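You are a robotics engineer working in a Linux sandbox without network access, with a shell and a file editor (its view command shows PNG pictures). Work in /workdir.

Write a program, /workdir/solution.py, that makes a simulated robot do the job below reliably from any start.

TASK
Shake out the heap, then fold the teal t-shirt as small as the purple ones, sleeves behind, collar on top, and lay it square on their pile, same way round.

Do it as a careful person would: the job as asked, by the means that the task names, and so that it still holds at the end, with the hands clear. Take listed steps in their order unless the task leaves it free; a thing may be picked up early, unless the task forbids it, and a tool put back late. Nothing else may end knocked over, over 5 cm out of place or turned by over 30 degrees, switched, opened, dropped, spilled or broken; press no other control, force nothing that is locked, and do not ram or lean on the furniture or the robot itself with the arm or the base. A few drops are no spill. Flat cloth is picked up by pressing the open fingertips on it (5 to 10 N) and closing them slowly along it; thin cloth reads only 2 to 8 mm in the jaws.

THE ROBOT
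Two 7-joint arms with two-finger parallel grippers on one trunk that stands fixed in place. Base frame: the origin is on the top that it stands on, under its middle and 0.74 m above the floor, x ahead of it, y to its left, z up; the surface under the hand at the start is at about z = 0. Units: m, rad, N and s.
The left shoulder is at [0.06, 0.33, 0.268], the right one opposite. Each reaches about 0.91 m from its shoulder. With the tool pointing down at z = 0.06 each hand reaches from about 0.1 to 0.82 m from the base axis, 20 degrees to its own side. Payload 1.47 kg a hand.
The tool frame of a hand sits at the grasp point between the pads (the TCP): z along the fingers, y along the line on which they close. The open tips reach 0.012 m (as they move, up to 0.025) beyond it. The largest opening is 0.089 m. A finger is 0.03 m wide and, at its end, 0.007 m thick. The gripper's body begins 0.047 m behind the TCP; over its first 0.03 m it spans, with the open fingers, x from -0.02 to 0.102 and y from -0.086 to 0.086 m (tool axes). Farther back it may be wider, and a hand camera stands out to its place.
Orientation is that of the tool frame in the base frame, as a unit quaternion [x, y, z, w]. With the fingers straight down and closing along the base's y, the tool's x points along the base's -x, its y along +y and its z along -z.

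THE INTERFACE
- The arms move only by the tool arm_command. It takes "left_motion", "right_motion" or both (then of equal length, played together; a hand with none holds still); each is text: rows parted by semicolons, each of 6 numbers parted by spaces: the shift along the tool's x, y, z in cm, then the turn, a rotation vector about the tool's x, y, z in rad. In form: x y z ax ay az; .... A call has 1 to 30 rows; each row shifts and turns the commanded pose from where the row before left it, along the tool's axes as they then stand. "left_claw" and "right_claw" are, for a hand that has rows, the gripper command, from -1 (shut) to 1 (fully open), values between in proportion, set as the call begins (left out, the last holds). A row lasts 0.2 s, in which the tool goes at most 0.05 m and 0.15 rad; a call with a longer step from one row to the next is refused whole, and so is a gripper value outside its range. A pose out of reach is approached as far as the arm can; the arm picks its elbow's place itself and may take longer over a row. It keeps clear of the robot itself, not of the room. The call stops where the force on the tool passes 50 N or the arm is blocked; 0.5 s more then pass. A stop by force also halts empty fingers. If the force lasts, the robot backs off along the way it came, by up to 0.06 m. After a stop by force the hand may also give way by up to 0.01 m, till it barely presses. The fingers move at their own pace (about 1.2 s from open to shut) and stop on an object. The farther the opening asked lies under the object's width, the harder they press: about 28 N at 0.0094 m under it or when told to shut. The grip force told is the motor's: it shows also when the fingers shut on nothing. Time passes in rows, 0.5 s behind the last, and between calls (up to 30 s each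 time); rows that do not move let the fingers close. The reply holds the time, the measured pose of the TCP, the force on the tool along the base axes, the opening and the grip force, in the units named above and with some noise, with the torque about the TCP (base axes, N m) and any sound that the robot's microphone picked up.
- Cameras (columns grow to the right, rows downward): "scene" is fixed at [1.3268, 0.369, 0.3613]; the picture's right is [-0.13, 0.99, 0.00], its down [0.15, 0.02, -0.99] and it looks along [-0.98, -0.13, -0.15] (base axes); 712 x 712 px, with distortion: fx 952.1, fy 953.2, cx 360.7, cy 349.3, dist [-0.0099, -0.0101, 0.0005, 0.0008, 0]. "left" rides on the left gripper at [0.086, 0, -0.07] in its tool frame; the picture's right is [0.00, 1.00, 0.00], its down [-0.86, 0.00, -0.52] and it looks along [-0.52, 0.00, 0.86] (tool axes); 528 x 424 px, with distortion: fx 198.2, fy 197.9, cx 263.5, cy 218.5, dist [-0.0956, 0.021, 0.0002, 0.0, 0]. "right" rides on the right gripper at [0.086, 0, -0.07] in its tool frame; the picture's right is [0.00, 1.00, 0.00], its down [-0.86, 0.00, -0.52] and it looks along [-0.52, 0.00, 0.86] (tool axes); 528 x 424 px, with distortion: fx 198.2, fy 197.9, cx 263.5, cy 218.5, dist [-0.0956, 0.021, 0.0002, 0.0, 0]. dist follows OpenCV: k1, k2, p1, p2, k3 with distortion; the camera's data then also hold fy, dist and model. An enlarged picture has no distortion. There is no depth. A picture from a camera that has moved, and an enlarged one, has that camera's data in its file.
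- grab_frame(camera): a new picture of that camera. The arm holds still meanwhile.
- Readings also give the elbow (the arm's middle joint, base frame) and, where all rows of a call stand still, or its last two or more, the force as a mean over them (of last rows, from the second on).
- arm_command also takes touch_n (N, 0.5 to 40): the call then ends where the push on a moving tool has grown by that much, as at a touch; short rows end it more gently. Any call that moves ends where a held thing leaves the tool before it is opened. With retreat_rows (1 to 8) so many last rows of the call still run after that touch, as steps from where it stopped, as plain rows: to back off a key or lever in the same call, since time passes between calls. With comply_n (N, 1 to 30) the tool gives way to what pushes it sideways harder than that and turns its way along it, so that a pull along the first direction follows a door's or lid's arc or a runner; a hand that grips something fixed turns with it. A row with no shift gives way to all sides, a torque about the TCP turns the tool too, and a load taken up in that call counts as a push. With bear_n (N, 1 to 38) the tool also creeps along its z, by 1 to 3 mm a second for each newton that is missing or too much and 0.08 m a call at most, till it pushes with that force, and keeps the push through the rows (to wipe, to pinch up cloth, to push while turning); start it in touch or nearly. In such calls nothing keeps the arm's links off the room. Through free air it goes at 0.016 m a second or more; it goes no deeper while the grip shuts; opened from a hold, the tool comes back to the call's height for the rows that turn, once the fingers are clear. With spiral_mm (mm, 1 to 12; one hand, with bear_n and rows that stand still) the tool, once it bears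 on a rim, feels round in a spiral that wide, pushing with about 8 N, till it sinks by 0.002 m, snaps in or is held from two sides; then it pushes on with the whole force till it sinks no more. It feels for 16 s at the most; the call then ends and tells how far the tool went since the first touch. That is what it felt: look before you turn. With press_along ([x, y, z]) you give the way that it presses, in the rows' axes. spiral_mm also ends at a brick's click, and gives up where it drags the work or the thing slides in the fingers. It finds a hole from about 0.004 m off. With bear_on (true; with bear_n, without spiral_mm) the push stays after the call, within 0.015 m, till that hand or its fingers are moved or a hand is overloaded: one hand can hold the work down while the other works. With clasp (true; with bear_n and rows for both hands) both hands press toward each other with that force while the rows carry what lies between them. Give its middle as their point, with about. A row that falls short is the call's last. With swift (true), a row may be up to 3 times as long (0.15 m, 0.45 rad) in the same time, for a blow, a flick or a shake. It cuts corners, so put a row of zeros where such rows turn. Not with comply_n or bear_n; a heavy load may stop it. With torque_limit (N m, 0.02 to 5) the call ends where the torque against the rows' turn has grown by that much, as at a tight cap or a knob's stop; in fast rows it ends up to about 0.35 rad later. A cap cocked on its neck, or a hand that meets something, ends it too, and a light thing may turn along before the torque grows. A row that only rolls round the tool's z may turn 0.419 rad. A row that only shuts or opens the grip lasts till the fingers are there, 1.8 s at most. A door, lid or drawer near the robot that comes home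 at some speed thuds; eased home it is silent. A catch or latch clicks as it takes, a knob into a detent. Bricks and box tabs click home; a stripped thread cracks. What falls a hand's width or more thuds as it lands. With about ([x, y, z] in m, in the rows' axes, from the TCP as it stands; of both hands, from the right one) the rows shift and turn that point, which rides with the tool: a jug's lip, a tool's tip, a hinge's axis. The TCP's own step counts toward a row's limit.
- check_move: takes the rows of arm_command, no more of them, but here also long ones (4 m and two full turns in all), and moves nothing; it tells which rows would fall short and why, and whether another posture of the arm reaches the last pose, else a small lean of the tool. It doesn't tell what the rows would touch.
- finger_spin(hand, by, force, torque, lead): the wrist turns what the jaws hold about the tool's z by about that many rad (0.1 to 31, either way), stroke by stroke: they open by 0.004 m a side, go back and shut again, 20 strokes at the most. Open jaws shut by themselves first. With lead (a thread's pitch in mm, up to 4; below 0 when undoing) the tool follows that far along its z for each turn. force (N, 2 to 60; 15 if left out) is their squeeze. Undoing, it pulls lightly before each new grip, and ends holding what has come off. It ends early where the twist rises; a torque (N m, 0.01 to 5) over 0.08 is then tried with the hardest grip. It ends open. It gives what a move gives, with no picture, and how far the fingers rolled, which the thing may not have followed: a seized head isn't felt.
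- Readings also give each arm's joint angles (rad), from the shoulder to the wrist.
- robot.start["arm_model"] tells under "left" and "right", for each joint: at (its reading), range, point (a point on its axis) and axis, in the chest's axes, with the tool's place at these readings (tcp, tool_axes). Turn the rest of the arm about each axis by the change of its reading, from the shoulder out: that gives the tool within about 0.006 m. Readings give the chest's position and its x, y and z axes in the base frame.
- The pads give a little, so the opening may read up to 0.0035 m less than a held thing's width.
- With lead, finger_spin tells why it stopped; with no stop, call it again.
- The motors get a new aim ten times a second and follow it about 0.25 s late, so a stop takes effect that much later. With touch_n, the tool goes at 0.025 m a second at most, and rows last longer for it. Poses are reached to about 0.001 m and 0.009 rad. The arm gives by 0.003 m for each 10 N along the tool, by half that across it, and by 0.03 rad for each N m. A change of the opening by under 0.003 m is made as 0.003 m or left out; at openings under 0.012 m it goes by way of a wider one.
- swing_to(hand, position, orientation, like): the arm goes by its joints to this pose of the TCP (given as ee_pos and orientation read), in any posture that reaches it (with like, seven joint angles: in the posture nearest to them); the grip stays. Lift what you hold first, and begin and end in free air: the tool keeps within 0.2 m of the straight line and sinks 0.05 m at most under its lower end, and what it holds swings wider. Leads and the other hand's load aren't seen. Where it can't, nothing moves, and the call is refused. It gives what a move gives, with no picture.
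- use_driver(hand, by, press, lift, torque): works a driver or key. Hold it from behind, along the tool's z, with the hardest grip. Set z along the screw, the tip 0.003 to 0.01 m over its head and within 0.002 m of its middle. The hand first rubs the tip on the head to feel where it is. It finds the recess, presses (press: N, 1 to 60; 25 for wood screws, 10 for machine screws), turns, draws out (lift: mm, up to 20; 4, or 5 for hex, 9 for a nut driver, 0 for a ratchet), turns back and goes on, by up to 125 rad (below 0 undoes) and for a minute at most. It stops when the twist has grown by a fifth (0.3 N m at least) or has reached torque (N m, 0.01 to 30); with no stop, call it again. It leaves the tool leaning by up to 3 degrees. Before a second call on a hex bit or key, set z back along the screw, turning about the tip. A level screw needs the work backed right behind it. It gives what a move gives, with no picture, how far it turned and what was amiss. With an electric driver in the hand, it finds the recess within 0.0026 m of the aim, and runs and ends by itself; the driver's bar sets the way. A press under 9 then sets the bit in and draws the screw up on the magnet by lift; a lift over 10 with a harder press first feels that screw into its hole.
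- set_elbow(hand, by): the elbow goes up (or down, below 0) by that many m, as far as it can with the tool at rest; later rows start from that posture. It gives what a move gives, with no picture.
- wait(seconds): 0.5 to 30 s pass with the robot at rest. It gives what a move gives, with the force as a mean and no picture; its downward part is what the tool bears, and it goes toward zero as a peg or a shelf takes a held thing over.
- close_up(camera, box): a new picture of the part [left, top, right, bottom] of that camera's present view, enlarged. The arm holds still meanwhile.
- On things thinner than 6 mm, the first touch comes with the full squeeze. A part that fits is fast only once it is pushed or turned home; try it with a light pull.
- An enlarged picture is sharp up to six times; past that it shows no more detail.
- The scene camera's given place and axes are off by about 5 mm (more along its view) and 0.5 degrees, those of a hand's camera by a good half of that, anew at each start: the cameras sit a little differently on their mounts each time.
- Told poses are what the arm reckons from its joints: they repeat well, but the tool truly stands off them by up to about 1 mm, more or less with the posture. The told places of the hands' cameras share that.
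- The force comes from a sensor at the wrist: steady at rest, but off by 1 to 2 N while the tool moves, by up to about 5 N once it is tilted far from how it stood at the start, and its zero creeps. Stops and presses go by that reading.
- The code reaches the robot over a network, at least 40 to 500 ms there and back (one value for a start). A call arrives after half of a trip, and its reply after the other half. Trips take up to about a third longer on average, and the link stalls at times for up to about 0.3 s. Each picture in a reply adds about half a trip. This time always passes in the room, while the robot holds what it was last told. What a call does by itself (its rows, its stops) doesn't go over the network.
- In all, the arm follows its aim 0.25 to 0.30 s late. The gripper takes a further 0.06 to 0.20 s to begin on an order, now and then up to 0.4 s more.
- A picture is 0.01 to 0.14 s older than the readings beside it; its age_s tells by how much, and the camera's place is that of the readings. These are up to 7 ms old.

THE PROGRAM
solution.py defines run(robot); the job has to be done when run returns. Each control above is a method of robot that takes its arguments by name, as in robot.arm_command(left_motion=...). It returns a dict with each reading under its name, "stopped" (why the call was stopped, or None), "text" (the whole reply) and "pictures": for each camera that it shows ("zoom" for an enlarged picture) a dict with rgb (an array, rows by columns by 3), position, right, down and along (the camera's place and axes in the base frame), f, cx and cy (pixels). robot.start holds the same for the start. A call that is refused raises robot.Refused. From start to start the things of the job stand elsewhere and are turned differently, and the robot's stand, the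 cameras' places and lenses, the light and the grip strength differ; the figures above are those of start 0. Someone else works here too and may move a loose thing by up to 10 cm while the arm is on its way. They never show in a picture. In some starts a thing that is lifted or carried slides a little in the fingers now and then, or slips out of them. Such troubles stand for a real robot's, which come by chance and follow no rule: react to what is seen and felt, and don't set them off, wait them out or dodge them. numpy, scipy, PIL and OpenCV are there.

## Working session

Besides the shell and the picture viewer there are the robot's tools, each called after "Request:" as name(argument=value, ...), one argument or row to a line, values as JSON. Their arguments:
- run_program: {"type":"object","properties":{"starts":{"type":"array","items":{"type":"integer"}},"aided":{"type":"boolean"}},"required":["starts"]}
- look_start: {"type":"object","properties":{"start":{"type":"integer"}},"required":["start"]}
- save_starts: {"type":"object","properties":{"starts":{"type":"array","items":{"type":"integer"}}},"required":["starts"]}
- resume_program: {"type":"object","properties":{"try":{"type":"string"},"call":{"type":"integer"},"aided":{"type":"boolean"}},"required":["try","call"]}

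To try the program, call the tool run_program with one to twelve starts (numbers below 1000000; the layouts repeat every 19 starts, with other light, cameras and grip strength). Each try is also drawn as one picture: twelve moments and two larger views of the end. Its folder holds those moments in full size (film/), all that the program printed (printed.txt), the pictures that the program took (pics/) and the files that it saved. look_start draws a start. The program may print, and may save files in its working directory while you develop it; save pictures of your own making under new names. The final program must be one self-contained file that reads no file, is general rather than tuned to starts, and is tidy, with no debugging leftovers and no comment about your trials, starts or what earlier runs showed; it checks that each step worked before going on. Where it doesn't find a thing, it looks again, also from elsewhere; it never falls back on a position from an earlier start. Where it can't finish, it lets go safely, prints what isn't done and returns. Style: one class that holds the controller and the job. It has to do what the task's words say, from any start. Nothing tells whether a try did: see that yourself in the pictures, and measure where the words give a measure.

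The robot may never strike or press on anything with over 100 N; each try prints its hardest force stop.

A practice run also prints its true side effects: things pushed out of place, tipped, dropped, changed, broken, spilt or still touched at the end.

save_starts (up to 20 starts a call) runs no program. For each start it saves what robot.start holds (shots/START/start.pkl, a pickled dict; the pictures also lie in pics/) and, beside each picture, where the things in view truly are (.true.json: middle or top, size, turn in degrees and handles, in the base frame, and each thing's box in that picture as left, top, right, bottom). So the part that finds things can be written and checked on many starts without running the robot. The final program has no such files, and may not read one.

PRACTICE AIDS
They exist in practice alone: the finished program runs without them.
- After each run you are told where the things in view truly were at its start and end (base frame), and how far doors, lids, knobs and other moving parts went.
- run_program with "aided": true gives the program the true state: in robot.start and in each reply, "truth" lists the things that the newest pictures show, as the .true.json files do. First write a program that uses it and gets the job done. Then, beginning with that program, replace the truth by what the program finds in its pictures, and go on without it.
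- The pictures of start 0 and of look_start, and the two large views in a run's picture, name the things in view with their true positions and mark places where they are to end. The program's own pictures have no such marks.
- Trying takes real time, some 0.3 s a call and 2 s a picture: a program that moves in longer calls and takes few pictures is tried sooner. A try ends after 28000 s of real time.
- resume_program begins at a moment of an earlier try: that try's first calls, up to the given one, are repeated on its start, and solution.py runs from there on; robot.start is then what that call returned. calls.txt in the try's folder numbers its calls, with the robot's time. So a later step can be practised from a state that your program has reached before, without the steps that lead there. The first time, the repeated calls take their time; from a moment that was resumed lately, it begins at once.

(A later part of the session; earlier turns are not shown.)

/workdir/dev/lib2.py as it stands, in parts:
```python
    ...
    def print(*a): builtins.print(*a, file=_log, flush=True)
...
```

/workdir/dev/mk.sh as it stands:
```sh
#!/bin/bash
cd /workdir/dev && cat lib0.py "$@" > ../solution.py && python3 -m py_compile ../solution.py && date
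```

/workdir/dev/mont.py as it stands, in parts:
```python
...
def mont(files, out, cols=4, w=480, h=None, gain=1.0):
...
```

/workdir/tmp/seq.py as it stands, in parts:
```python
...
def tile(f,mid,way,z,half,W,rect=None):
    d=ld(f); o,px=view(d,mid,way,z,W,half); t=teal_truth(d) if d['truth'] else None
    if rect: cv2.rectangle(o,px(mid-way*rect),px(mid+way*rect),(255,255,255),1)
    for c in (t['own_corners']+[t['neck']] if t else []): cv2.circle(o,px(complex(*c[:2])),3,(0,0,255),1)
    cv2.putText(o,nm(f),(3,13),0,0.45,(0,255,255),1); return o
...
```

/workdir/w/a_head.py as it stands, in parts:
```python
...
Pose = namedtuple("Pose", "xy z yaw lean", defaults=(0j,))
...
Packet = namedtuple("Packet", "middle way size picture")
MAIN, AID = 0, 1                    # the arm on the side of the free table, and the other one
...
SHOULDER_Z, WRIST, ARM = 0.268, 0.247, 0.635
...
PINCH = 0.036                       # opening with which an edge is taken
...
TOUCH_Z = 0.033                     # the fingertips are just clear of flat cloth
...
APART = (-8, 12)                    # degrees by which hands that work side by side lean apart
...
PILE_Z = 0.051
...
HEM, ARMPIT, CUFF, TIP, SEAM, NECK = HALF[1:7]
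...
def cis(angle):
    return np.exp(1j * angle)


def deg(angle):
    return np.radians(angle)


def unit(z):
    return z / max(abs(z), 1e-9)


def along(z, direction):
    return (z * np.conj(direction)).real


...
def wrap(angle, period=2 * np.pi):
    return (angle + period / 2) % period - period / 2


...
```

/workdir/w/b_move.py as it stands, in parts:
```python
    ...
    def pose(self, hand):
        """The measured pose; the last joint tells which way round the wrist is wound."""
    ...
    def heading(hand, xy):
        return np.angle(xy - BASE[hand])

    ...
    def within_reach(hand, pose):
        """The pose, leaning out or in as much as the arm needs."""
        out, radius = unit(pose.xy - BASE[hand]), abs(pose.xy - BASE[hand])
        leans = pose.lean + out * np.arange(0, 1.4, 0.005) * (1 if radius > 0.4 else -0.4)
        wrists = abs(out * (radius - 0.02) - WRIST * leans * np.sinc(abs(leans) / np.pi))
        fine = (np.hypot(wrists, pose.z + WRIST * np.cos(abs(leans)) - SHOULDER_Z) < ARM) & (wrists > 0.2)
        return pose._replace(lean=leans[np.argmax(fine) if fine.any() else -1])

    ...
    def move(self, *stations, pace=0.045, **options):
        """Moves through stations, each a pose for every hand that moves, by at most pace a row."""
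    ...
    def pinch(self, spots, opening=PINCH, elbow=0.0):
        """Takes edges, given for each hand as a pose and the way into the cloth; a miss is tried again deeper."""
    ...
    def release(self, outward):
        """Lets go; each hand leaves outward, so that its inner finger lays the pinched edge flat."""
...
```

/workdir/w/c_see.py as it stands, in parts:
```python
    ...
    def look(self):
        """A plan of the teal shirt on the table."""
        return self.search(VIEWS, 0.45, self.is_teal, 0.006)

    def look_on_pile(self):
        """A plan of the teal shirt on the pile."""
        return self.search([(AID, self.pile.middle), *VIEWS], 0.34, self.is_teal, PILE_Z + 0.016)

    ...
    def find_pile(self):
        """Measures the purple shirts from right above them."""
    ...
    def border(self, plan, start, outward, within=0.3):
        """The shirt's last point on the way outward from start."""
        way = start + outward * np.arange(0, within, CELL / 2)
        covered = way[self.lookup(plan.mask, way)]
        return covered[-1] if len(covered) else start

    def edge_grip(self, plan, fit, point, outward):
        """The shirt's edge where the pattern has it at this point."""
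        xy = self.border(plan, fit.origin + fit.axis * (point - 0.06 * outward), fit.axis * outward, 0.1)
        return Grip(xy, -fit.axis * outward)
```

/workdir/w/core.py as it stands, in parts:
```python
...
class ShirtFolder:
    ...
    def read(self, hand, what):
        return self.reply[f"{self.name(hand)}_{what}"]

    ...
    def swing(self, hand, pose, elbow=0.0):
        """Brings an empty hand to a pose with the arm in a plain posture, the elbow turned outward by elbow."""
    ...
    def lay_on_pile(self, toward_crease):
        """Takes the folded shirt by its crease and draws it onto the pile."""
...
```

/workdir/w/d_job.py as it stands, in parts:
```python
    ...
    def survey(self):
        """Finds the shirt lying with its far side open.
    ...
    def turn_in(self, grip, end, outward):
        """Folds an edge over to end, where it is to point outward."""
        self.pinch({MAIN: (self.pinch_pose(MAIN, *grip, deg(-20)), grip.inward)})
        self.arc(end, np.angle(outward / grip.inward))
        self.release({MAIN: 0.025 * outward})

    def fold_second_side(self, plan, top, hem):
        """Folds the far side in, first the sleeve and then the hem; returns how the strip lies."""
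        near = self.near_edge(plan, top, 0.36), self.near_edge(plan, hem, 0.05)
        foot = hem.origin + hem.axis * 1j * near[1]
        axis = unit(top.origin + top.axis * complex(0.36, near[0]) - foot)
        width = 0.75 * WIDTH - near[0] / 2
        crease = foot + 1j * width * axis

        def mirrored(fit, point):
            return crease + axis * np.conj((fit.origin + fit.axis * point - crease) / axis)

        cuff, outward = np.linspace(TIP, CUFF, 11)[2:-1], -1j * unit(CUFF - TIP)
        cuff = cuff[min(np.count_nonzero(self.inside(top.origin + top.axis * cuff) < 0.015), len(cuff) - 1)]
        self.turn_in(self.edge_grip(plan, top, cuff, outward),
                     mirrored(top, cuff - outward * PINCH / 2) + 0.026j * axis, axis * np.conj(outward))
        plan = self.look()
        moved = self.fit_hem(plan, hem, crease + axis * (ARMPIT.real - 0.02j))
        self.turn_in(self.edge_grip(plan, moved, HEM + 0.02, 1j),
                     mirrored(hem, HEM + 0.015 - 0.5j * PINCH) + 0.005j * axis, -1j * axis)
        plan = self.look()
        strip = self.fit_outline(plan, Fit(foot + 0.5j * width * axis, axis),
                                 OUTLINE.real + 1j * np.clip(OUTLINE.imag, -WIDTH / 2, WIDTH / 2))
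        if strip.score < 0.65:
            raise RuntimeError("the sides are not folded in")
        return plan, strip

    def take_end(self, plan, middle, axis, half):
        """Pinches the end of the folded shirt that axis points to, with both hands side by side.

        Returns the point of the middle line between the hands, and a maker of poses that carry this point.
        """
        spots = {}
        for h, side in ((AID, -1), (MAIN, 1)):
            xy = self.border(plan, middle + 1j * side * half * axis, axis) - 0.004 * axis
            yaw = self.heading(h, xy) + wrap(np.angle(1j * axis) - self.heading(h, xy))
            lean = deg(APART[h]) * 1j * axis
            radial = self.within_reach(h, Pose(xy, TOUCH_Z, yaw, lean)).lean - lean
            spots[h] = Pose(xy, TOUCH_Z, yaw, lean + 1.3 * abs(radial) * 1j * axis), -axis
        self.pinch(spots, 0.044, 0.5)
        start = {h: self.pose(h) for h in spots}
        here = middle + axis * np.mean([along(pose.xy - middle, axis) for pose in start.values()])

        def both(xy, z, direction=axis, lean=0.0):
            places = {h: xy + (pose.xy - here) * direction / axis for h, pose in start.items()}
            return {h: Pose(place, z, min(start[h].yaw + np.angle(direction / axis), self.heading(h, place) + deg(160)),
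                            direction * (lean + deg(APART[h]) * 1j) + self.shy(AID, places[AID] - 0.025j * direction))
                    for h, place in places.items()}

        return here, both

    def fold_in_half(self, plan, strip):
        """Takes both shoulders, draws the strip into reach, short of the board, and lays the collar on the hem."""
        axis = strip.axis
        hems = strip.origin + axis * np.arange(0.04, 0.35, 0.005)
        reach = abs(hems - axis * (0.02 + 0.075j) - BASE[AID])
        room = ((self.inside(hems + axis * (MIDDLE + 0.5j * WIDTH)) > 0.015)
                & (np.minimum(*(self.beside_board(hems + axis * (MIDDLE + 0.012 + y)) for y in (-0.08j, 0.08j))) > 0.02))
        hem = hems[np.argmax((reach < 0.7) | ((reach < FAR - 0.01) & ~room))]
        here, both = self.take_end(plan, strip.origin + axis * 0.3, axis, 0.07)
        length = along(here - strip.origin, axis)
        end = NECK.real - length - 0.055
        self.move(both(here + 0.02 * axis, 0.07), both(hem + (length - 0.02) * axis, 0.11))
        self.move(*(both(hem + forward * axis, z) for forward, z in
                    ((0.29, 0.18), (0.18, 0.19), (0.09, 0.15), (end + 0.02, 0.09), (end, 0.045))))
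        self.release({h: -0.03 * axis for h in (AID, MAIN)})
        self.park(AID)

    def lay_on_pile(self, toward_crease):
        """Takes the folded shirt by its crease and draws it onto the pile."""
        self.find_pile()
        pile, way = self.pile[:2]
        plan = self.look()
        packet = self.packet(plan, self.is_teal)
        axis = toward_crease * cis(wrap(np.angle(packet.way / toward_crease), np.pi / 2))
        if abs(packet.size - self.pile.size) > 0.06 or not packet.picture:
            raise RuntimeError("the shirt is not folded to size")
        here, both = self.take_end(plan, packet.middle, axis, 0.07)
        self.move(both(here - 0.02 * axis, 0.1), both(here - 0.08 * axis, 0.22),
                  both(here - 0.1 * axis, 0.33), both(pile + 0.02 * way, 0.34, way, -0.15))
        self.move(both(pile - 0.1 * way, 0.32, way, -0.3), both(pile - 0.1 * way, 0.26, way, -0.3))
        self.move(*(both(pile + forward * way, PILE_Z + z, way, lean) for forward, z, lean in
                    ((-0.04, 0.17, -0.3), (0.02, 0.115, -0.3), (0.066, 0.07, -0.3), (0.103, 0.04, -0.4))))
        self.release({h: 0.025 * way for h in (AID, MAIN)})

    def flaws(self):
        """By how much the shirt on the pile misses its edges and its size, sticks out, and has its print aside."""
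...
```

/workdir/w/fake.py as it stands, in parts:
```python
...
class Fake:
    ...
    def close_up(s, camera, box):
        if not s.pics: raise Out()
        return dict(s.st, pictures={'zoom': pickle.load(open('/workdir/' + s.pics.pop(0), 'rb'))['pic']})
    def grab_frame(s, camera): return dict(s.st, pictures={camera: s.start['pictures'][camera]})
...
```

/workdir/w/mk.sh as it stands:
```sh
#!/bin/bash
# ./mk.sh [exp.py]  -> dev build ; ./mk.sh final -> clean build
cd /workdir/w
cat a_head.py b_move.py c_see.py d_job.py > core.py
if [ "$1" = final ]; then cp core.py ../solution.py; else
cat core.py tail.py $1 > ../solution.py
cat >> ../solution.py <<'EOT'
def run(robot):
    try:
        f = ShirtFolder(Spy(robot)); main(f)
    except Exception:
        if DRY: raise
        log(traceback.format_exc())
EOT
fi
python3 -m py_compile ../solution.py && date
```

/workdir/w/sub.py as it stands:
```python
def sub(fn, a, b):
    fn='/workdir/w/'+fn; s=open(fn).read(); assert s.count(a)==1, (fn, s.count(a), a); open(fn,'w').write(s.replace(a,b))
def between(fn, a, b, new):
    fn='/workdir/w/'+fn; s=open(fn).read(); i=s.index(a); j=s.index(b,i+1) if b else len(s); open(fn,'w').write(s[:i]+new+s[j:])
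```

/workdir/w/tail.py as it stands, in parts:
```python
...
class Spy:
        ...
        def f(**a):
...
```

```bash
cd /workdir/w; mkdir -p old025; cp a_head.py b_move.py c_see.py d_job.py old025/; python3 - <<'P'
from sub import *
sub('d_job.py','''        self.turn_in(self.edge_grip(plan, moved, HEM + 0.02, 1j),
                     mirrored(hem, HEM + 0.015 - 0.5j * PINCH) + 0.005j * axis, -1j * axis)
''','''        self.turn_in(self.edge_grip(plan, moved, HEM + 0.02, 1j),
                     hem.origin + hem.axis * (0.015 + 0.02j), -1j * axis)
''')
between('d_job.py','    def take_end','    def fold_in_half','''    def take_end(self, plan, middle, axis, end, opening=0.044, tilt=0.0):
        """Pinches the end of the folded shirt that end * axis points to, with both hands side by side.

        Returns the point of the middle line between the hands, and a maker of poses that carry this point.
        """
        spots = {}
        for h, side in ((AID, -1), (MAIN, 1)):
            xy = self.border(plan, middle + 0.07j * side * axis, end * axis) - end * (opening / 2 - 0.018) * axis
            yaw = self.heading(h, xy) + wrap(np.angle(1j * axis) - self.heading(h, xy))
            lean = (deg(APART[h]) * 1j - end * tilt) * axis
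            radial = self.within_reach(h, Pose(xy, TOUCH_Z, yaw, lean)).lean - lean
            spots[h] = Pose(xy, TOUCH_Z, yaw, lean + 1.3 * abs(radial) * 1j * axis), -end * axis
        self.pinch(spots, opening, 0.5)
        start = {h: self.pose(h) for h in spots}
        here = middle + axis * np.mean([along(pose.xy - middle, axis) for pose in start.values()])
        offsets = {h: (pose.xy - here) / axis for h, pose in start.items()}

        def both(xy, z, direction=axis, lean=0.0, flip=1.0):
            places = {h: xy + direction * complex(flip * offset.real, offset.imag) for h, offset in offsets.items()}
            shy = max(self.shy(AID, places[AID] - 0.025j * direction),
                      self.shy(MAIN, places[MAIN] + (0.03j - WRIST * lean) * direction), key=abs)
            return {h: Pose(place, z, min(start[h].yaw + np.angle(direction / axis), self.heading(h, place) + deg(160)),
                            direction * (lean + deg(APART[h]) * 1j) + shy) for h, place in places.items()}

        return here, both

''')
sub('d_job.py','self.take_end(plan, strip.origin + axis * 0.3, axis, 0.07)','self.take_end(plan, strip.origin + axis * 0.3, axis, 1)')
sub('d_job.py','self.take_end(plan, packet.middle, axis, 0.07)','self.take_end(plan, packet.middle, axis, 1)')
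sub('d_job.py','''        self.move(*(both(hem + forward * axis, z) for forward, z in
                    ((0.29, 0.18), (0.18, 0.19), (0.09, 0.15), (end + 0.02, 0.09), (end, 0.045))))
''','''        self.move(*(both(hem + forward * axis, z, flip=flip) for forward, z, flip in
                    ((0.29, 0.18, 0.5), (0.18, 0.19, 0), (0.09, 0.15, -1), (end + 0.02, 0.09, -1), (end, 0.045, -1))))
''')
P
cat > x6.py <<'E'
def snaps(f):
    f.robot.close_up(camera="scene", box=[0, 230, 330, 560])
    f.robot.grab_frame(camera="left")
def lay_by_collar(self, toward_crease):
    self.find_pile()
    pile, way = self.pile[:2]
    plan = self.look()
    packet = self.packet(plan, self.is_teal)
    axis = toward_crease * cis(wrap(np.angle(packet.way / toward_crease), np.pi / 2))
    here, both = self.take_end(plan, packet.middle, axis, -1, 0.06, 0.12)
    self.move(both(here + 0.02 * axis, 0.1), both(here + 0.08 * axis, 0.22),
              both(here + 0.1 * axis, 0.33), both(pile + 0.1 * way, 0.33, way, 0.15))
    snaps(self)
    self.move(both(pile + 0.1 * way, 0.25, way, 0.3))
    self.move(*(both(pile + forward * way, PILE_Z + z, way, lean) for forward, z, lean in
                ((0.04, 0.16, 0.3), (-0.02, 0.11, 0.3), (-0.06, 0.07, 0.3), (-0.085, 0.04, 0.3))))
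    self.release({h: -0.04 * way for h in (AID, MAIN)})
def relay(self):
    global TOUCH_Z
    pile, way = self.pile[:2]
    plan = self.look_on_pile()
    TOUCH_Z += PILE_Z + 0.005
    here, both = self.take_end(plan, pile, way, 1)
    TOUCH_Z -= PILE_Z + 0.005
    self.move(both(here - 0.02 * way, 0.15), both(here - 0.08 * way, 0.27), both(here - 0.1 * way, 0.34, way, -0.15))
    snaps(self)
    self.move(both(pile - 0.1 * way, 0.32, way, -0.3), both(pile - 0.1 * way, 0.26, way, -0.3))
    self.move(*(both(pile + forward * way, PILE_Z + z, way, lean) for forward, z, lean in
                ((-0.04, 0.17, -0.3), (0.02, 0.115, -0.3), (0.066, 0.07, -0.3), (0.103, 0.04, -0.4))))
    self.release({h: 0.025 * way for h in (AID, MAIN)})
def main(f):
    f.pile = Packet(0.302 - 0.044j, unit(0.985 - 0.175j), 0.233 + 0.192j, 0.056 - 0.005j)
    plan, top, hem, flat = f.survey()
    plan, strip = f.fold_second_side(plan, top, hem)
    f.fold_in_half(plan, strip)
    lay_by_collar(f, strip.axis)
    f.flaws()
    f.robot.close_up(camera="scene", box=[0, 380, 360, 640])
E
./mk.sh x6.py; cd ..; R=runs/025_start16; python3 w/fake.py 16 $R/v_08.pkl $R/v_09.pkl $R/v_10.pkl $R/v_11.pkl $R/v_12.pkl $R/v_14.pkl $R/v_13.pkl $R/v_14.pkl | cut -c1-180 | tail -42
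```

```text
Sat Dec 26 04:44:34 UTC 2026
  #38 t=55.7/1 swi r p=[ 0.4  -0.1   0.35] F=[0. 0. 0.] w=0.0250 e=[ 0.05 -0.34  0.57] q=[ 0.6 -0.2 -0.   1.9  0.   1.4 -0. ]
  #39 t=57.7/1 swi l p=[0.25 0.75 0.35] F=[0. 0. 0.] w=0.0250 e=[0.07 0.36 0.56] q=[-1.1 -0.1 -0.   1.8 -0.   1.4 -0. ]
  #40 t=59.7/1 swi r p=[ 0.302 -0.044  0.34 ] F=[0. 0. 0.] w=0.0250 e=[-0.01 -0.41  0.55] q=[ 0.9 -0.5 -0.   2.3  0.   1.2 -0. ]
  #41 t=60.6/1 arm r p=[ 0.302 -0.044  0.34 ] F=[0. 0. 0.] w=0.0890 e=[-0.01 -0.41  0.55] q=[ 0.9 -0.5 -0.   2.3  0.   1.2 -0. ]
  #42 PIC v_04 right 
= packet [(0.306,-0.044) (0.986,-0.168) (0.217,0.180) (0.055,-0.006)]
  #43 t=62.6/1 swi r p=[ 0.4  -0.1   0.35] F=[0. 0. 0.] w=0.0890 e=[ 0.05 -0.34  0.57] q=[ 0.6 -0.2 -0.   1.9  0.   1.4 -0. ]
  #44 t=64.6/1 swi l p=[0.32 0.5  0.45] F=[0. 0. 0.] w=0.0250 e=[-0.08  0.3   0.53] q=[-0.3 -0.7 -0.2  2.  -0.1  1.6  0.1]
  #45 t=65.4/1 arm l p=[0.32 0.5  0.45] F=[0. 0. 0.] w=0.0890 e=[-0.08  0.3   0.53] q=[-0.3 -0.7 -0.2  2.  -0.1  1.6  0.1]
  #46 PIC v_05 left 
= packet [(0.375,0.374) (0.519,-0.855) (0.220,0.212) (0.038,-0.001)]
> pinch [{1:[(0.275,0.402,0.033 y31 l42@22) (0.519,-0.855)] 0:[(0.400,0.466,0.033 y31 l11@-108) (0.519,-0.855)]} 0.060 0.500] 
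  #47 t=67.4/1 swi l p=[0.406 0.484 0.133] F=[0. 0. 0.] w=0.0890 e=[0.08 0.36 0.56] q=[ 0.1 -0.1 -0.6  2.4  0.1  1.   0. ]
  #48 t=69.4/1 swi r p=[0.207 0.374 0.133] F=[0. 0. 0.] w=0.0890 e=[ 0.08 -0.09  0.44] q=[ 1.5  0.8  0.1  1.3 -1.   0.9  1.6]
  #49 t=71.1/1 arm l p=[0.4   0.466 0.033] F=[0. 0. 0.] w=0.0600 e=[0.16 0.34 0.55] q=[ 0.2  0.2 -0.6  2.5  0.4  0.7 -0.2]
  #49 t=71.1/1 arm r p=[0.275 0.402 0.033] F=[0. 0. 0.] w=0.0600 e=[ 0.1  -0.05  0.37] q=[ 1.4  1.1 -0.   1.2 -1.1  0.7  1.7]
  #50 t=72.3/1 arm r p=[0.275 0.402 0.033] F=[0. 0. 0.] w=0.0600 e=[ 0.1  -0.05  0.37] q=[ 1.4  1.1 -0.   1.2 -1.1  0.7  1.7]
  #51 t=74.0/1 arm r p=[0.291 0.376 0.033] F=[0. 0. 0.] w=0.0030 e=[ 0.11 -0.06  0.39] q=[ 1.4  1.  -0.1  1.3 -1.2  0.6  1.8]
  #52 t=75.2/1 arm l p=[0.4   0.466 0.033] F=[0. 0. 0.] w=0.0600 e=[0.16 0.34 0.55] q=[ 0.2  0.2 -0.6  2.5  0.4  0.7 -0.2]
  #53 t=76.9/1 arm l p=[0.416 0.441 0.033] F=[0. 0. 0.] w=0.0030 e=[0.16 0.34 0.55] q=[ 0.2  0.2 -0.5  2.5  0.4  0.7 -0.1]
  #54 t=81.9/1 arm l p=[0.417 0.008 0.33 ] F=[0. 0. 0.] w=0.0030 e=[0.06 0.32 0.57] q=[ 0.6 -0.2  0.1  2.   0.1  1.1  2.1]
  #54 t=81.9/1 arm r p=[ 0.384 -0.129  0.33 ] F=[0. 0. 0.] w=0.0030 e=[-0.04 -0.36  0.55] q=[ 0.4 -0.5  0.1  2.3  0.2  1.1 -1. ]
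  #55 PIC v_06 scene 
  #56 PIC v_07 left 
  #57 t=83.0/1 arm l p=[0.417 0.008 0.25 ] F=[0. 0. 0.] w=0.0030 e=[0.05 0.33 0.57] q=[ 0.6 -0.2  0.1  2.3 -0.   0.7  2.2]
  #57 t=83.0/1 arm r p=[ 0.384 -0.129  0.25 ] F=[0. 0. 0.] w=0.0030 e=[-0.06 -0.36  0.54] q=[ 0.4 -0.6  0.2  2.6  0.1  0.7 -0.9]
      !!!! [right rows 7 minelbowx -0.12 err 0.000 dq 0.10]
  #58 t=85.0/1 arm l p=[0.235 0.039 0.091] F=[0. 0. 0.] w=0.0030 e=[0.03 0.33 0.56] q=[ 0.7 -0.2  0.5  2.7 -0.1  0.6  2.6]
  #58 t=85.0/1 arm r p=[ 0.202 -0.098  0.091] F=[0. 0. 0.] w=0.0030 e=[-0.05 -0.41  0.53] q=[ 0.8 -0.6  0.4  3.1  0.5  0.5 -0.7]
  #59 t=85.9/1 arm l p=[0.235 0.039 0.091] F=[0. 0. 0.] w=0.0250 e=[0.03 0.33 0.56] q=[ 0.7 -0.2  0.5  2.7 -0.1  0.6  2.6]
  #59 t=85.9/1 arm r p=[ 0.202 -0.098  0.091] F=[0. 0. 0.] w=0.0250 e=[-0.05 -0.41  0.53] q=[ 0.8 -0.6  0.4  3.1  0.5  0.5 -0.7]
  #60 t=86.7/1 arm l p=[0.196 0.046 0.095] F=[0. 0. 0.] w=0.0250 e=[0.   0.35 0.56] q=[ 0.8 -0.3  0.5  2.8 -0.   0.6  2.7]
  #60 t=86.7/1 arm r p=[ 0.162 -0.091  0.095] F=[0. 0. 0.] w=0.0250 e=[-0.06 -0.43  0.52] q=[ 0.8 -0.7  0.5  3.1  0.5  0.6 -0.5]
  #61 t=87.8/1 arm l p=[0.187 0.044 0.18 ] F=[0. 0. 0.] w=0.0250 e=[-0.03  0.4   0.54] q=[ 0.8 -0.6  0.4  2.7  0.1  0.9  2.6]
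  #61 t=87.8/1 arm r p=[ 0.158 -0.098  0.18 ] F=[0. 0. 0.] w=0.0250 e=[-0.11 -0.47  0.47] q=[ 0.8 -1.   0.4  2.9  0.4  1.1 -0.5]
  #62 t=89.8/1 swi l p=[0.25 0.75 0.35] F=[0. 0. 0.] w=0.0250 e=[0.07 0.36 0.56] q=[-1.1 -0.1 -0.   1.8 -0.   1.4 -0. ]
  #63 t=91.8/1 swi r p=[ 0.302 -0.043  0.34 ] F=[0. 0. 0.] w=0.0250 e=[-0.01 -0.41  0.55] q=[ 0.9 -0.5 -0.   2.3  0.   1.2 -0. ]
  #64 t=92.6/1 arm r p=[ 0.302 -0.043  0.34 ] F=[0. 0. 0.] w=0.0890 e=[-0.01 -0.41  0.55] q=[ 0.9 -0.5 -0.   2.3  0.   1.2 -0. ]
  #65 PIC v_08 right 
= packet [(0.303,-0.037) (0.986,-0.164) (0.217,0.215) (0.051,-0.006)]
= flaws [[-0.008 -0.007  0.018  0.005] [-0.015  0.023] [0.013 0.018 0.013 0.012] (-0.005,0.007)]
  #66 PIC v_09 scene 
```

Request:
resume_program(
  try="025_start16",
  call=100,
  aided=true,
)

```text
start 16: the program ran to its end; ended at 310 s after 52 calls; force stops 0; side effects: none; picture: runs/026_start16/film.png
truly, at the start (base frame, m): teal painting t-shirt middle [0.329, 0.399, 0.032], its own corners (two of the hem, then the upper outer ends) [[0.314, 0.361, 0.001], [0.312, 0.413, 0.001], [0.32, 0.515, 0.003], [0.391, 0.36, 0.001]], the middle of its top edge [0.326, 0.434, 0.05], 19% lying open; folded purple t-shirt middle [0.304, -0.042, 0.04], turned 80.0 degrees; folded purple t-shirt middle [0.294, -0.04, 0.019], turned 77.0 degrees; t-shirt board middle [0.298, -0.046, 0.005], turned 79.0 degrees
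truly, at the end (base frame, m): teal painting t-shirt middle [0.383, 0.373, 0.015], its own corners (two of the hem, then the upper outer ends) [[0.288, 0.429, 0.004], [0.321, 0.421, 0.015], [0.324, 0.347, 0.022], [0.411, 0.398, 0.025]], the middle of its top edge [0.305, 0.446, 0.002], 26% lying open; folded purple t-shirt middle [0.304, -0.042, 0.04], turned 80.0 degrees; folded purple t-shirt middle [0.294, -0.04, 0.019], turned 77.0 degrees; t-shirt board middle [0.298, -0.046, 0.005], turned 79.0 degrees; yellow duster middle [0.132, 0.924, 0.02], its own corners [[0.075, 0.893, 0.001], [0.036, 0.97, 0.001], [0.129, 0.898, 0.047], [0.19, 0.85, 0.001]], 21% lying open
```

```bash
cd /workdir; awk '/> fold_in_half/{f=1} f' runs/026_start16/log.txt | cut -c1-250; cat > tmp/row.py <<'E'
# all pictures of a run's start: top views turned upright, other cameras raw
exec(open('/workdir/tmp/seq.py').read().split("if __name__")[0])
ims=[]; W=460
for f in sys.argv[1:]:
    d=ld(f)
    if d['cam']=='scene' or d['pic']['rgb'].shape[1]==528:
        o=cv2.resize(d['pic']['rgb'][:,:,::-1],(W,int(W*d['pic']['rgb'].shape[0]/d['pic']['rgb'].shape[1]))); ims.append(o.copy()); continue
    if d['cam']=='right':
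        pl=max([o for o in d['truth'] if 'purple' in o['name']],key=lambda o:o['centre'][2]); ims.append(tile(f,complex(*pl['centre'][:2]),cis(deg(pl['yaw']-90)),0.06,0.2,W,0.1145+0.0945j)); continue
    p=F.plan(d['pic'],F.is_teal,0.01); pk=F.packet(p,F.is_teal); ax=cis(deg(-52)); ax*=cis(wrap(np.angle(pk.way/ax),np.pi/2)) if pk.size.real<0.3 else -1
    print(nm(f),np.round(pk.size,3),np.degrees(np.angle(ax)).round(1))
    ims.append(tile(f,pk.middle,ax,0.01,0.26 if pk.size.real>0.3 else 0.2,W,0.1145+0.0945j if pk.size.real<0.3 else None))
mont(ims,'/workdir/tmp/a.jpg',4,W,W)
E
python3 tmp/row.py runs/026_start16/v_0{2,3,5}.pkl
```

```text
> fold_in_half [plan Fit(O=(0.124,0.642) th=-47 n=0 off=1.000 sc=0.750)] 
> pinch [{1:[(0.343,0.302,0.033 y43 l12@43) (-0.679,0.734)] 0:[(0.454,0.389,0.033 y43 l8@-137) (-0.679,0.734)]} 0.044 0.500] 
  #26 t=266.1/136 swi l p=[0.464 0.398 0.134] F=[-0.2  0.1 -0.6] w=0.0889 e=[0.12 0.34 0.56] q=[-0.2  0.  -0.   2.3  0.1  1.   0.5]
  #27 t=268.2/137 swi r p=[0.328 0.288 0.133] F=[1.  0.  0.8] w=0.0248 e=[ 0.13 -0.12  0.47] q=[ 1.2  0.7 -0.1  1.5 -0.1  0.8  0.5]
  #28 t=270.0/141 arm l p=[0.454 0.388 0.033] F=[-0.2  0.5  0.2] w=0.0436 e=[0.17 0.35 0.54] q=[-0.2  0.2  0.   2.4  0.1  0.7  0.5]
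  #28 t=270.0/141 arm r p=[0.343 0.303 0.033] F=[0.8 0.1 0.3] w=0.0439 e=[ 0.15 -0.09  0.42] q=[ 1.2  0.9 -0.1  1.4 -0.1  0.7  0.5]
  #29 t=271.4/149 arm r p=[0.343 0.304 0.029] F=[ 0.  -0.2  5.2] w=0.0443 e=[ 0.15 -0.09  0.42] q=[ 1.2  0.9 -0.1  1.4 -0.1  0.7  0.5]
  #30 t=273.3/161 arm r p=[0.329 0.32  0.031] F=[ 1.4 -1.2  6.7] w=0.0029 e=[ 0.15 -0.08  0.41] q=[ 1.2  0.9 -0.1  1.3 -0.1  0.7  0.5]
  #31 t=274.8/173 arm l p=[0.455 0.388 0.028] F=[-1.4  0.1  7. ] w=0.0439 e=[0.18 0.35 0.54] q=[-0.2  0.2  0.   2.4  0.1  0.6  0.5]
  #32 t=276.6/186 arm l p=[0.441 0.404 0.03 ] F=[ 0.7 -1.1  6.4] w=0.0040 e=[0.17 0.35 0.55] q=[-0.2  0.2 -0.   2.4  0.1  0.6  0.4]
  #33 t=279.9/207 arm l p=[0.632 0.196 0.106] F=[-0.8 -0.1 -0.3] w=0.0036 e=[0.26 0.3  0.48] q=[0.1 0.6 0.1 1.6 0.1 1.1 0.9]
  #33 t=279.9/207 arm r p=[0.521 0.11  0.104] F=[0.7 0.3 0.4] w=0.0025 e=[ 0.2  -0.19  0.49] q=[ 0.8  0.6 -0.   1.7  0.   0.7  0. ]
  #34 t=284.3/242 arm l p=[0.374 0.477 0.046] F=[-0.5 -0.4  0.5] w=0.0036 e=[0.15 0.36 0.55] q=[-0.3  0.2 -0.2  2.4  0.   0.9  0.3]
  #34 t=284.3/242 arm r p=[0.281 0.373 0.045] F=[1.3 0.  1.8] w=0.0025 e=[ 0.15 -0.08  0.4 ] q=[1.2 0.9 0.1 1.3 0.  0.6 0.5]
  #35 t=285.9/256 arm l p=[0.375 0.476 0.046] F=[-0.9  0.3  0. ] w=0.0248 e=[0.15 0.36 0.55] q=[-0.3  0.2 -0.2  2.4  0.   0.9  0.3]
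  #35 t=285.9/256 arm r p=[0.281 0.372 0.045] F=[1.  0.2 0.8] w=0.0252 e=[ 0.15 -0.08  0.4 ] q=[1.2 0.9 0.1 1.3 0.  0.6 0.5]
  #36 t=287.8/266 arm l p=[0.352 0.499 0.05 ] F=[-0.4  0.3 -0.4] w=0.0248 e=[0.14 0.37 0.55] q=[-0.3  0.1 -0.2  2.4 -0.   0.9  0.3]
  #36 t=287.8/266 arm r p=[0.263 0.395 0.049] F=[ 1.1 -0.1  0.9] w=0.0252 e=[ 0.14 -0.08  0.4 ] q=[ 1.2  0.9  0.1  1.3 -0.   0.5  0.5]
  #37 t=289.8/273 arm l p=[0.367 0.504 0.136] F=[-0.4  0.2  0.1] w=0.0248 e=[0.1  0.35 0.56] q=[-0.3 -0.  -0.2  2.3 -0.   1.2  0.3]
  #37 t=289.8/273 arm r p=[0.258 0.375 0.133] F=[1.1 0.  1. ] w=0.0252 e=[ 0.14 -0.11  0.45] q=[ 1.2  0.7  0.1  1.4 -0.   0.6  0.5]
  #38 t=292.0/275 swi r p=[ 0.401 -0.101  0.35 ] F=[0.8 0.5 0.7] w=0.0252 e=[ 0.05 -0.35  0.56] q=[ 0.8 -0.2 -0.2  1.9 -0.   1.4  0. ]
  #39 t=293.6/277 swi l p=[0.249 0.751 0.351] F=[-0.6  0.5  0.1] w=0.0248 e=[0.06 0.37 0.56] q=[-0.6 -0.1 -0.5  1.8 -0.   1.4 -0. ]
  #40 t=295.1/278 swi r p=[ 0.302 -0.044  0.34 ] F=[0.8 0.3 0.8] w=0.0252 e=[-0.02 -0.39  0.55] q=[ 0.7 -0.5  0.1  2.3  0.1  1.2 -0.1]
  #41 t=296.9/280 arm r p=[ 0.302 -0.044  0.34 ] F=[0.6 0.3 0.6] w=0.0889 e=[-0.02 -0.39  0.55] q=[ 0.7 -0.5  0.1  2.3  0.1  1.2 -0.1]
  #42 PIC v_04 right {'own_corners': [[0.288, 0.429, 0.004], [0.321, 0.421, 0.015], [0.324, 0.347, 0.022], [0.411, 0.398, 0.025]], 'neck': [0.305, 0.446, 0.002], 'top_z': 0.038, 'lies_open': 0.26}
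= packet [(0.305,-0.044) (0.985,-0.171) (0.218,0.180) (0.056,-0.005)]
  #43 t=299.8/283 swi r p=[ 0.399 -0.099  0.35 ] F=[0.5 0.3 0.7] w=0.0889 e=[ 0.04 -0.33  0.56] q=[ 0.4 -0.2  0.2  1.9  0.   1.4 -0. ]
  #44 t=301.4/285 swi l p=[0.32  0.499 0.451] F=[-0.3  0.3  0.3] w=0.0248 e=[-0.06  0.27  0.53] q=[-0.5 -0.7 -0.   2.  -0.   1.6  0. ]
  #45 t=303.3/286 arm l p=[0.321 0.5   0.45 ] F=[-0.3  0.1 -0.1] w=0.0889 e=[-0.06  0.27  0.53] q=[-0.5 -0.6 -0.   2.  -0.   1.6  0. ]
  #46 PIC v_05 left {'own_corners': [[0.288, 0.429, 0.004], [0.321, 0.421, 0.015], [0.324, 0.347, 0.022], [0.411, 0.398, 0.025]], 'neck': [0.305, 0.446, 0.002], 'top_z': 0.038, 'lies_open': 0.26}
= packet [(0.374,0.381) (0.696,-0.718) (0.217,0.202) (0.053,0.009)]
> pinch [{1:[(0.266,0.392,0.033 y44 l34@33) (0.696,-0.718)] 0:[(0.372,0.484,0.033 y44 l11@-95) (0.696,-0.718)]} 0.060 0.500] 
  #47 t=305.7/288 swi l p=[0.374 0.502 0.133] F=[-0.4  0.1  0.1] w=0.0889 e=[0.06 0.34 0.56] q=[-0.3 -0.2 -0.2  2.5  0.1  0.9  0.1]
  REFUSED swing_to it found no way there; nothing moved
  #48 t=307.5/290 arm r p=[ 0.452 -0.16   0.29 ] F=[0.9 0.2 0.9] w=0.0889 e=[ 0.06 -0.33  0.57] q=[ 0.3 -0.2  0.1  2.   0.   1.3 -0.2]
  REFUSED swing_to it found no way there; nothing moved
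  #49 t=309.2/291 arm l p=[0.338 0.574 0.193] F=[-0.4  0.  -0.3] w=0.0889 e=[0.04 0.34 0.56] q=[-0.4 -0.2 -0.3  2.3  0.1  1.1 -0. ]
  REFUSED swing_to it found no way there; nothing moved
! pinch failed: it found no way there; nothing moved
Traceback (most recent call last):
  File "solution.py", line 927, in run
    f = ShirtFolder(Spy(robot)); main(f)
                                 ~~~~^^^
  File "solution.py", line 922, in main
    lay_by_collar(f, strip.axis)
    ~~~~~~~~~~~~~^^^^^^^^^^^^^^^
  File "solution.py", line 896, in lay_by_collar
    here, both = self.take_end(plan, packet.middle, axis, -1, 0.06, 0.12)
                 ~~~~~~~~~~~~~^^^^^^^^^^^^^^^^^^^^^^^^^^^^^^^^^^^^^^^^^^^
  File "solution.py", line 728, in take_end
    self.pinch(spots, opening, 0.5)
    ~~~~~~~~~~^^^^^^^^^^^^^^^^^^^^^
  File "solution.py", line 875, in g
    try: r = f(self, *a, **k)
             ~^^^^^^^^^^^^^^^
  File "solution.py", line 225, in pinch
    self.swing(h, pose._replace(xy=pose.xy - 0.1 * pose.lean, z=pose.z + 0.1), elbow * (h == MAIN))
    ~~~~~~~~~~^^^^^^^^^^^^^^^^^^^^^^^^^^^^^^^^^^^^^^^^^^^^^^^^^^^^^^^^^^^^^^^^^^^^^^^^^^^^^^^^^^^^^
  File "solution.py", line 191, in swing
    return self.call("swing_to", **arguments)
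           ~~~~~~~~~^^^^^^^^^^^^^^^^^^^^^^^^^
  File "solution.py", line 103, in call
    self.reply = getattr(self.robot, control)(**arguments)
                 ~~~~~~~~~~~~~~~~~~~~~~~~~~~~^^^^^^^^^^^^^
  File "solution.py", line 856, in f
    try: r = getattr(s.r, name)(**a)
             ~~~~~~~~~~~~~~~~~~^^^^^
Refused: it found no way there; nothing moved
Traceback (most recent call last):
  File "/workdir/tmp/row.py", line 2, in <module>
    exec(open('/workdir/tmp/seq.py').read().split("if __name__")[0])
    ~~~~^^^^^^^^^^^^^^^^^^^^^^^^^^^^^^^^^^^^^^^^^^^^^^^^^^^^^^^^^^^^
  File "<string>", line 2
    exec(open('/workdir/tmp/ends.py').read().split("
                                                   ^
SyntaxError: unterminated string literal (detected at line 2)
```

View /workdir/tmp/a.jpg

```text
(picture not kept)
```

```bash
cd /workdir; sed -i '2s/.*/exec(open("\/workdir\/tmp\/seq.py").read().split("\\nif __name__")[0])/' tmp/row.py; python3 tmp/row.py runs/026_start16/v_0{2,3,5}.pkl runs/025_start16/v_12.pkl
```

```text
(no output)
```

View /workdir/tmp/a.jpg

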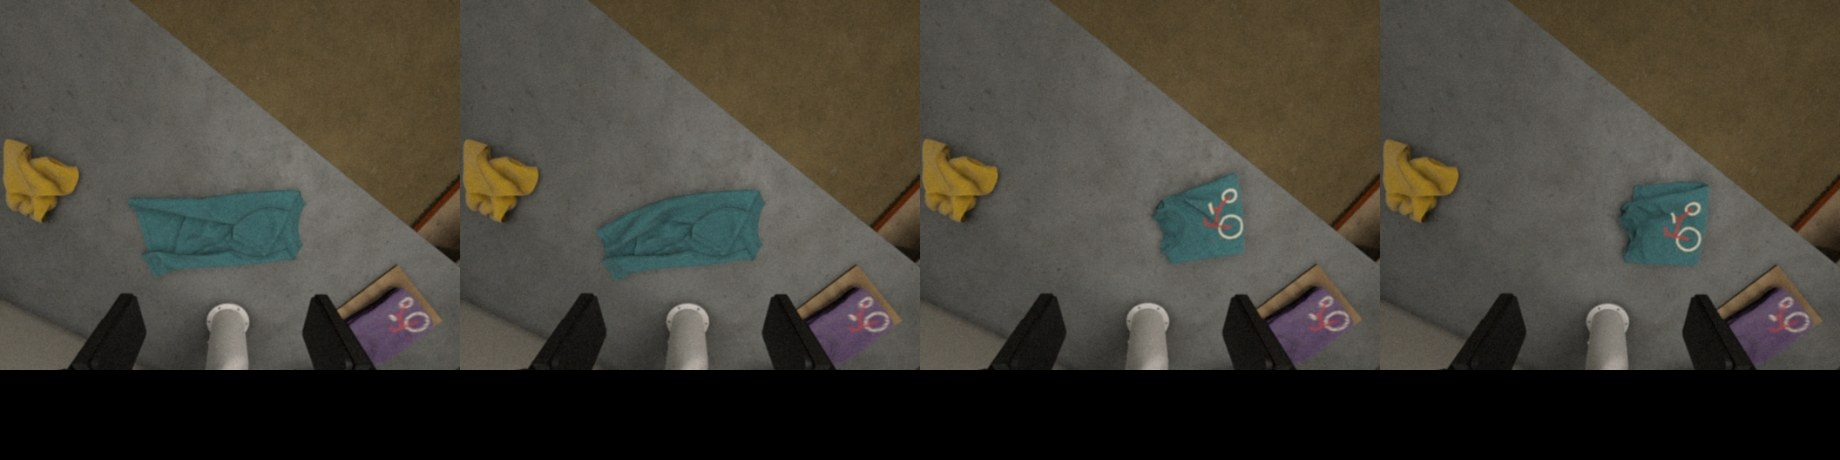

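```bash
cd /workdir; sed -i "s/d\['pic'\]\['rgb'\].shape\[1\]==528/d['pic'].get('dist') is not None and any(d['pic']['dist'])/" tmp/row.py; python3 tmp/row.py runs/026_start16/v_0{2,3,5}.pkl runs/025_start16/v_12.pkl
```

```text
026_s16/v_02 (0.428+0.206j) 128.0
026_s16/v_03 (0.434+0.19j) 128.0
026_s16/v_05 (0.216+0.2j) -45.9
025_s16/v_12 (0.219+0.211j) -56.3
```

View /workdir/tmp/a.jpg

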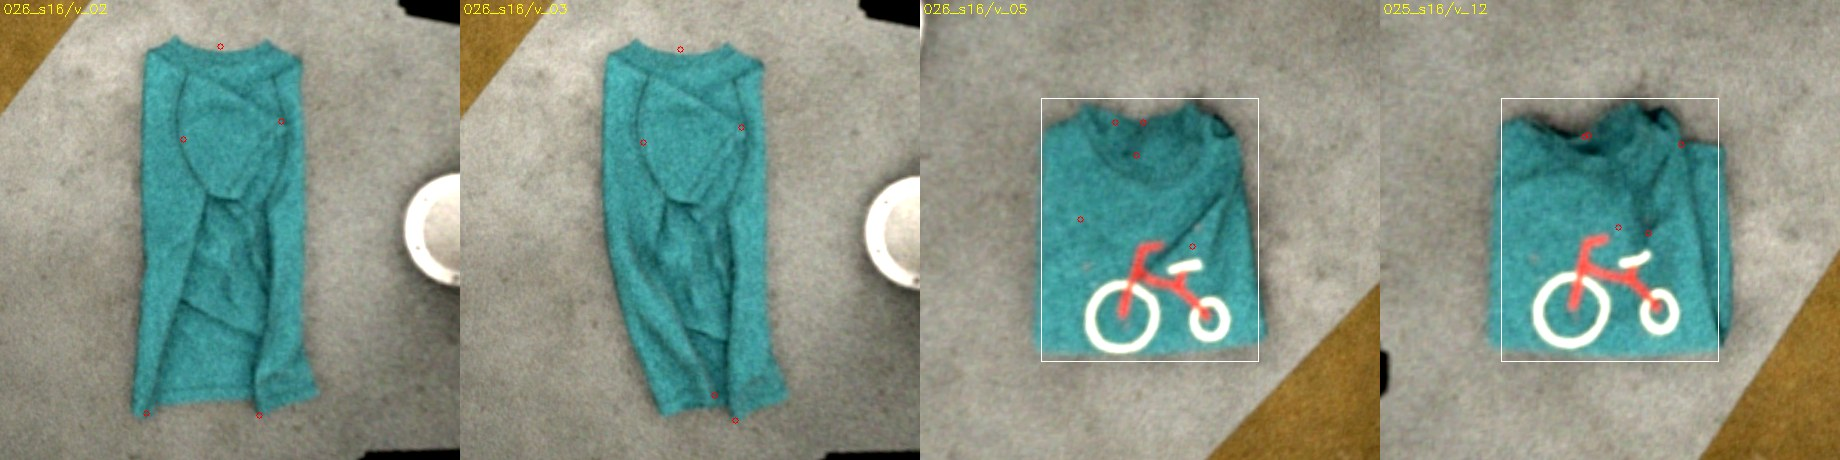

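```bash
cd /workdir; head -3 runs/026_start16/calls.txt; grep -n close_up runs/026_start16/calls.txt | tail -4; cd w; python3 - <<'P'
s=open('x6.py').read()
s=s.replace('''    self.find_pile()
    pile, way = self.pile[:2]
    plan = self.look()
    packet''','''    pile, way = self.pile[:2]
    plan = self.look()
    packet''')
s=s.replace('''    here, both = self.take_end(plan, packet.middle, axis, -1, 0.06, 0.12)
''','''    swing = self.swing
    def via(h, pose, elbow=0.0):
        swing(h, pose._replace(xy=pose.xy + 0.12 * axis, z=0.15), elbow) if h == AID else swing(h, pose, elbow)
        if h == AID: self.move({h: pose})
    self.swing = via
    here, both = self.take_end(plan, packet.middle, axis, -1, 0.06, 0.12)
    del self.swing
''')
s=s[:s.index('def main')]+'''def main(f):
    f.pile = Packet(0.302 - 0.044j, unit(0.985 - 0.175j), 0.233 + 0.192j, 0.056 - 0.005j)
    lay_by_collar(f, cis(deg(-47)))
    over, size, out, picture = f.flaws()
    f.robot.close_up(camera="scene", box=[0, 380, 360, 640])
    if max(abs(over)) > 0.06: return
    relay(f)
    f.flaws()
    f.robot.close_up(camera="scene", box=[0, 380, 360, 640])
'''
open('x6.py','w').write(s)
P
./mk.sh x6.py; cd ..; R=runs/025_start16; python3 w/fake.py 16 runs/026_start16/v_05.pkl $R/v_14.pkl $R/v_13.pkl $R/v_14.pkl $R/v_13.pkl $R/v_14.pkl $R/v_13.pkl  $R/v_14.pkl | cut -c1-180 | grep -v "^  #" 
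```

```text
1 3.8 s swing_to
2 7.3 s swing_to
3 7.6 s close_up
114:114 244.8 s close_up
125:125 264.0 s close_up
142:142 297.2 s close_up
146:146 303.6 s close_up
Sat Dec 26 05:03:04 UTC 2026
= packet [(0.374,0.381) (0.696,-0.718) (0.217,0.202) (0.053,0.009)]
> pinch [{1:[(0.266,0.392,0.033 y44 l34@33) (0.696,-0.718)] 0:[(0.372,0.484,0.033 y44 l11@-95) (0.696,-0.718)]} 0.060 0.500] 
      !!!! [right rows 7 minelbowx -0.12 err 0.000 dq 0.10]
= packet [(0.303,-0.037) (0.986,-0.164) (0.217,0.215) (0.051,-0.006)]
= flaws [[-0.007 -0.007  0.018  0.004] [-0.014  0.023] [0.013 0.019 0.013 0.012] (-0.005,0.007)]
> pinch [{1:[(0.392,-0.131,0.089 y80 l12@80) (-0.985,0.175)] 0:[(0.411,0.008,0.089 y80 l8@-100) (-0.985,0.175)]} 0.044 0.500] 
= packet [(0.303,-0.037) (0.986,-0.164) (0.217,0.215) (0.051,-0.006)]
= flaws [[-0.007 -0.007  0.018  0.004] [-0.014  0.023] [0.013 0.019 0.013 0.012] (-0.005,0.007)]
```

Request:
resume_program(
  try="026_start16",
  call=146,
  aided=true,
)

```text
start 16: the program ran to its end; ended at 312 s after 5 calls; force stops 0; side effects: none; picture: runs/027_start16/film.png
truly, at the start (base frame, m): teal painting t-shirt middle [0.329, 0.399, 0.032], its own corners (two of the hem, then the upper outer ends) [[0.314, 0.361, 0.001], [0.312, 0.413, 0.001], [0.32, 0.515, 0.003], [0.391, 0.36, 0.001]], the middle of its top edge [0.326, 0.434, 0.05], 19% lying open; folded purple t-shirt middle [0.304, -0.042, 0.04], turned 80.0 degrees; folded purple t-shirt middle [0.294, -0.04, 0.019], turned 77.0 degrees; t-shirt board middle [0.298, -0.046, 0.005], turned 79.0 degrees
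truly, at the end (base frame, m): teal painting t-shirt middle [0.383, 0.373, 0.015], its own corners (two of the hem, then the upper outer ends) [[0.288, 0.429, 0.004], [0.321, 0.421, 0.015], [0.324, 0.347, 0.022], [0.411, 0.398, 0.025]], the middle of its top edge [0.305, 0.446, 0.002], 26% lying open; folded purple t-shirt middle [0.304, -0.042, 0.04], turned 80.0 degrees; folded purple t-shirt middle [0.294, -0.04, 0.019], turned 77.0 degrees; t-shirt board middle [0.298, -0.046, 0.005], turned 79.0 degrees
```

```bash
cd /workdir; cut -c1-250 runs/027_start16/log.txt | head -20
```

```text
  #1 t=304.9/1 swi l p=[0.32 0.5  0.45] F=[-0.2 -0.1 -0.1] w=0.0889 e=[-0.06  0.27  0.53] q=[-0.5 -0.6 -0.   2.  -0.   1.6  0. ]
  #2 PIC v_01 left {'own_corners': [[0.288, 0.429, 0.004], [0.321, 0.421, 0.015], [0.324, 0.347, 0.022], [0.411, 0.398, 0.025]], 'neck': [0.305, 0.446, 0.002], 'top_z': 0.038, 'lies_open': 0.26}
= packet [(0.374,0.382) (0.696,-0.718) (0.217,0.201) (0.053,0.007)]
> pinch [{1:[(0.265,0.393,0.033 y44 l35@33) (0.696,-0.718)] 0:[(0.372,0.484,0.033 y44 l11@-95) (0.696,-0.718)]} 0.060 0.500] 
  #3 t=307.3/3 swi l p=[0.374 0.502 0.133] F=[-0.2  0.3 -0.4] w=0.0889 e=[0.06 0.34 0.57] q=[-0.3 -0.2 -0.2  2.5  0.1  0.9  0.1]
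  #4 t=310.4/5 swi r p=[0.298 0.274 0.15 ] F=[1.1 0.1 1. ] w=0.0889 e=[ 0.1  -0.16  0.51] q=[ 1.4  0.4 -0.1  1.9 -0.8  0.5  1.1]
  #5 t=311.6/7 arm r p=[0.283 0.29  0.147] F=[1.1 0.1 0.5] w=0.0889 e=[ 0.1  -0.15  0.5 ] q=[ 1.4  0.5 -0.1  1.8 -0.8  0.5  1.1]
! pinch failed: the right hand did not get there
Traceback (most recent call last):
  File "solution.py", line 933, in run
    f = ShirtFolder(Spy(robot)); main(f)
                                 ~~~~^^^
  File "solution.py", line 924, in main
    lay_by_collar(f, cis(deg(-47)))
    ~~~~~~~~~~~~~^^^^^^^^^^^^^^^^^^
  File "solution.py", line 900, in lay_by_collar
    here, both = self.take_end(plan, packet.middle, axis, -1, 0.06, 0.12)
                 ~~~~~~~~~~~~~^^^^^^^^^^^^^^^^^^^^^^^^^^^^^^^^^^^^^^^^^^^
  File "solution.py", line 728, in take_end
    self.pinch(spots, opening, 0.5)
```

```bash
cd /workdir/w; cat > x7.py <<'E'
def snaps(f):
    f.robot.close_up(camera="scene", box=[0, 230, 330, 560])
    f.robot.grab_frame(camera="left")
def main(f):
    f.pile = Packet(0.302 - 0.044j, unit(0.985 - 0.175j), 0.233 + 0.192j, 0.056 - 0.005j)
    f.find_pile = lambda: None
    move = f.move; n = [0]
    def mv(*a, **k):
        move(*a, **k)
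        if len(a) == 4 and not n[0]: n[0] = 1; snaps(f)
    f.move = mv
    f.lay_on_pile(cis(deg(-47)))
    f.flaws()
    f.robot.close_up(camera="scene", box=[0, 380, 360, 640])
E
./mk.sh x7.py
```

```text
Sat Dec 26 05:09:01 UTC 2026
```

Request:
resume_program(
  try="026_start16",
  call=146,
  aided=true,
)

```text
start 16: the program ran to its end; ended at 344 s after 22 calls; force stops 0; side effects: none; picture: runs/028_start16/film.png
truly, at the start (base frame, m): teal painting t-shirt middle [0.329, 0.399, 0.032], its own corners (two of the hem, then the upper outer ends) [[0.314, 0.361, 0.001], [0.312, 0.413, 0.001], [0.32, 0.515, 0.003], [0.391, 0.36, 0.001]], the middle of its top edge [0.326, 0.434, 0.05], 19% lying open; folded purple t-shirt middle [0.304, -0.042, 0.04], turned 80.0 degrees; folded purple t-shirt middle [0.294, -0.04, 0.019], turned 77.0 degrees; t-shirt board middle [0.298, -0.046, 0.005], turned 79.0 degrees
truly, at the end (base frame, m): teal painting t-shirt middle [0.308, -0.024, 0.056], its own corners (two of the hem, then the upper outer ends) [[0.186, -0.065, 0.06], [0.232, 0.089, 0.018], [0.223, 0.07, 0.032], [0.279, -0.026, 0.056]], the middle of its top edge [0.205, -0.038, 0.058], 32% lying open; folded purple t-shirt middle [0.304, -0.042, 0.04], turned 80.0 degrees; folded purple t-shirt middle [0.294, -0.04, 0.019], turned 77.0 degrees; t-shirt board middle [0.298, -0.046, 0.005], turned 79.0 degrees
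```

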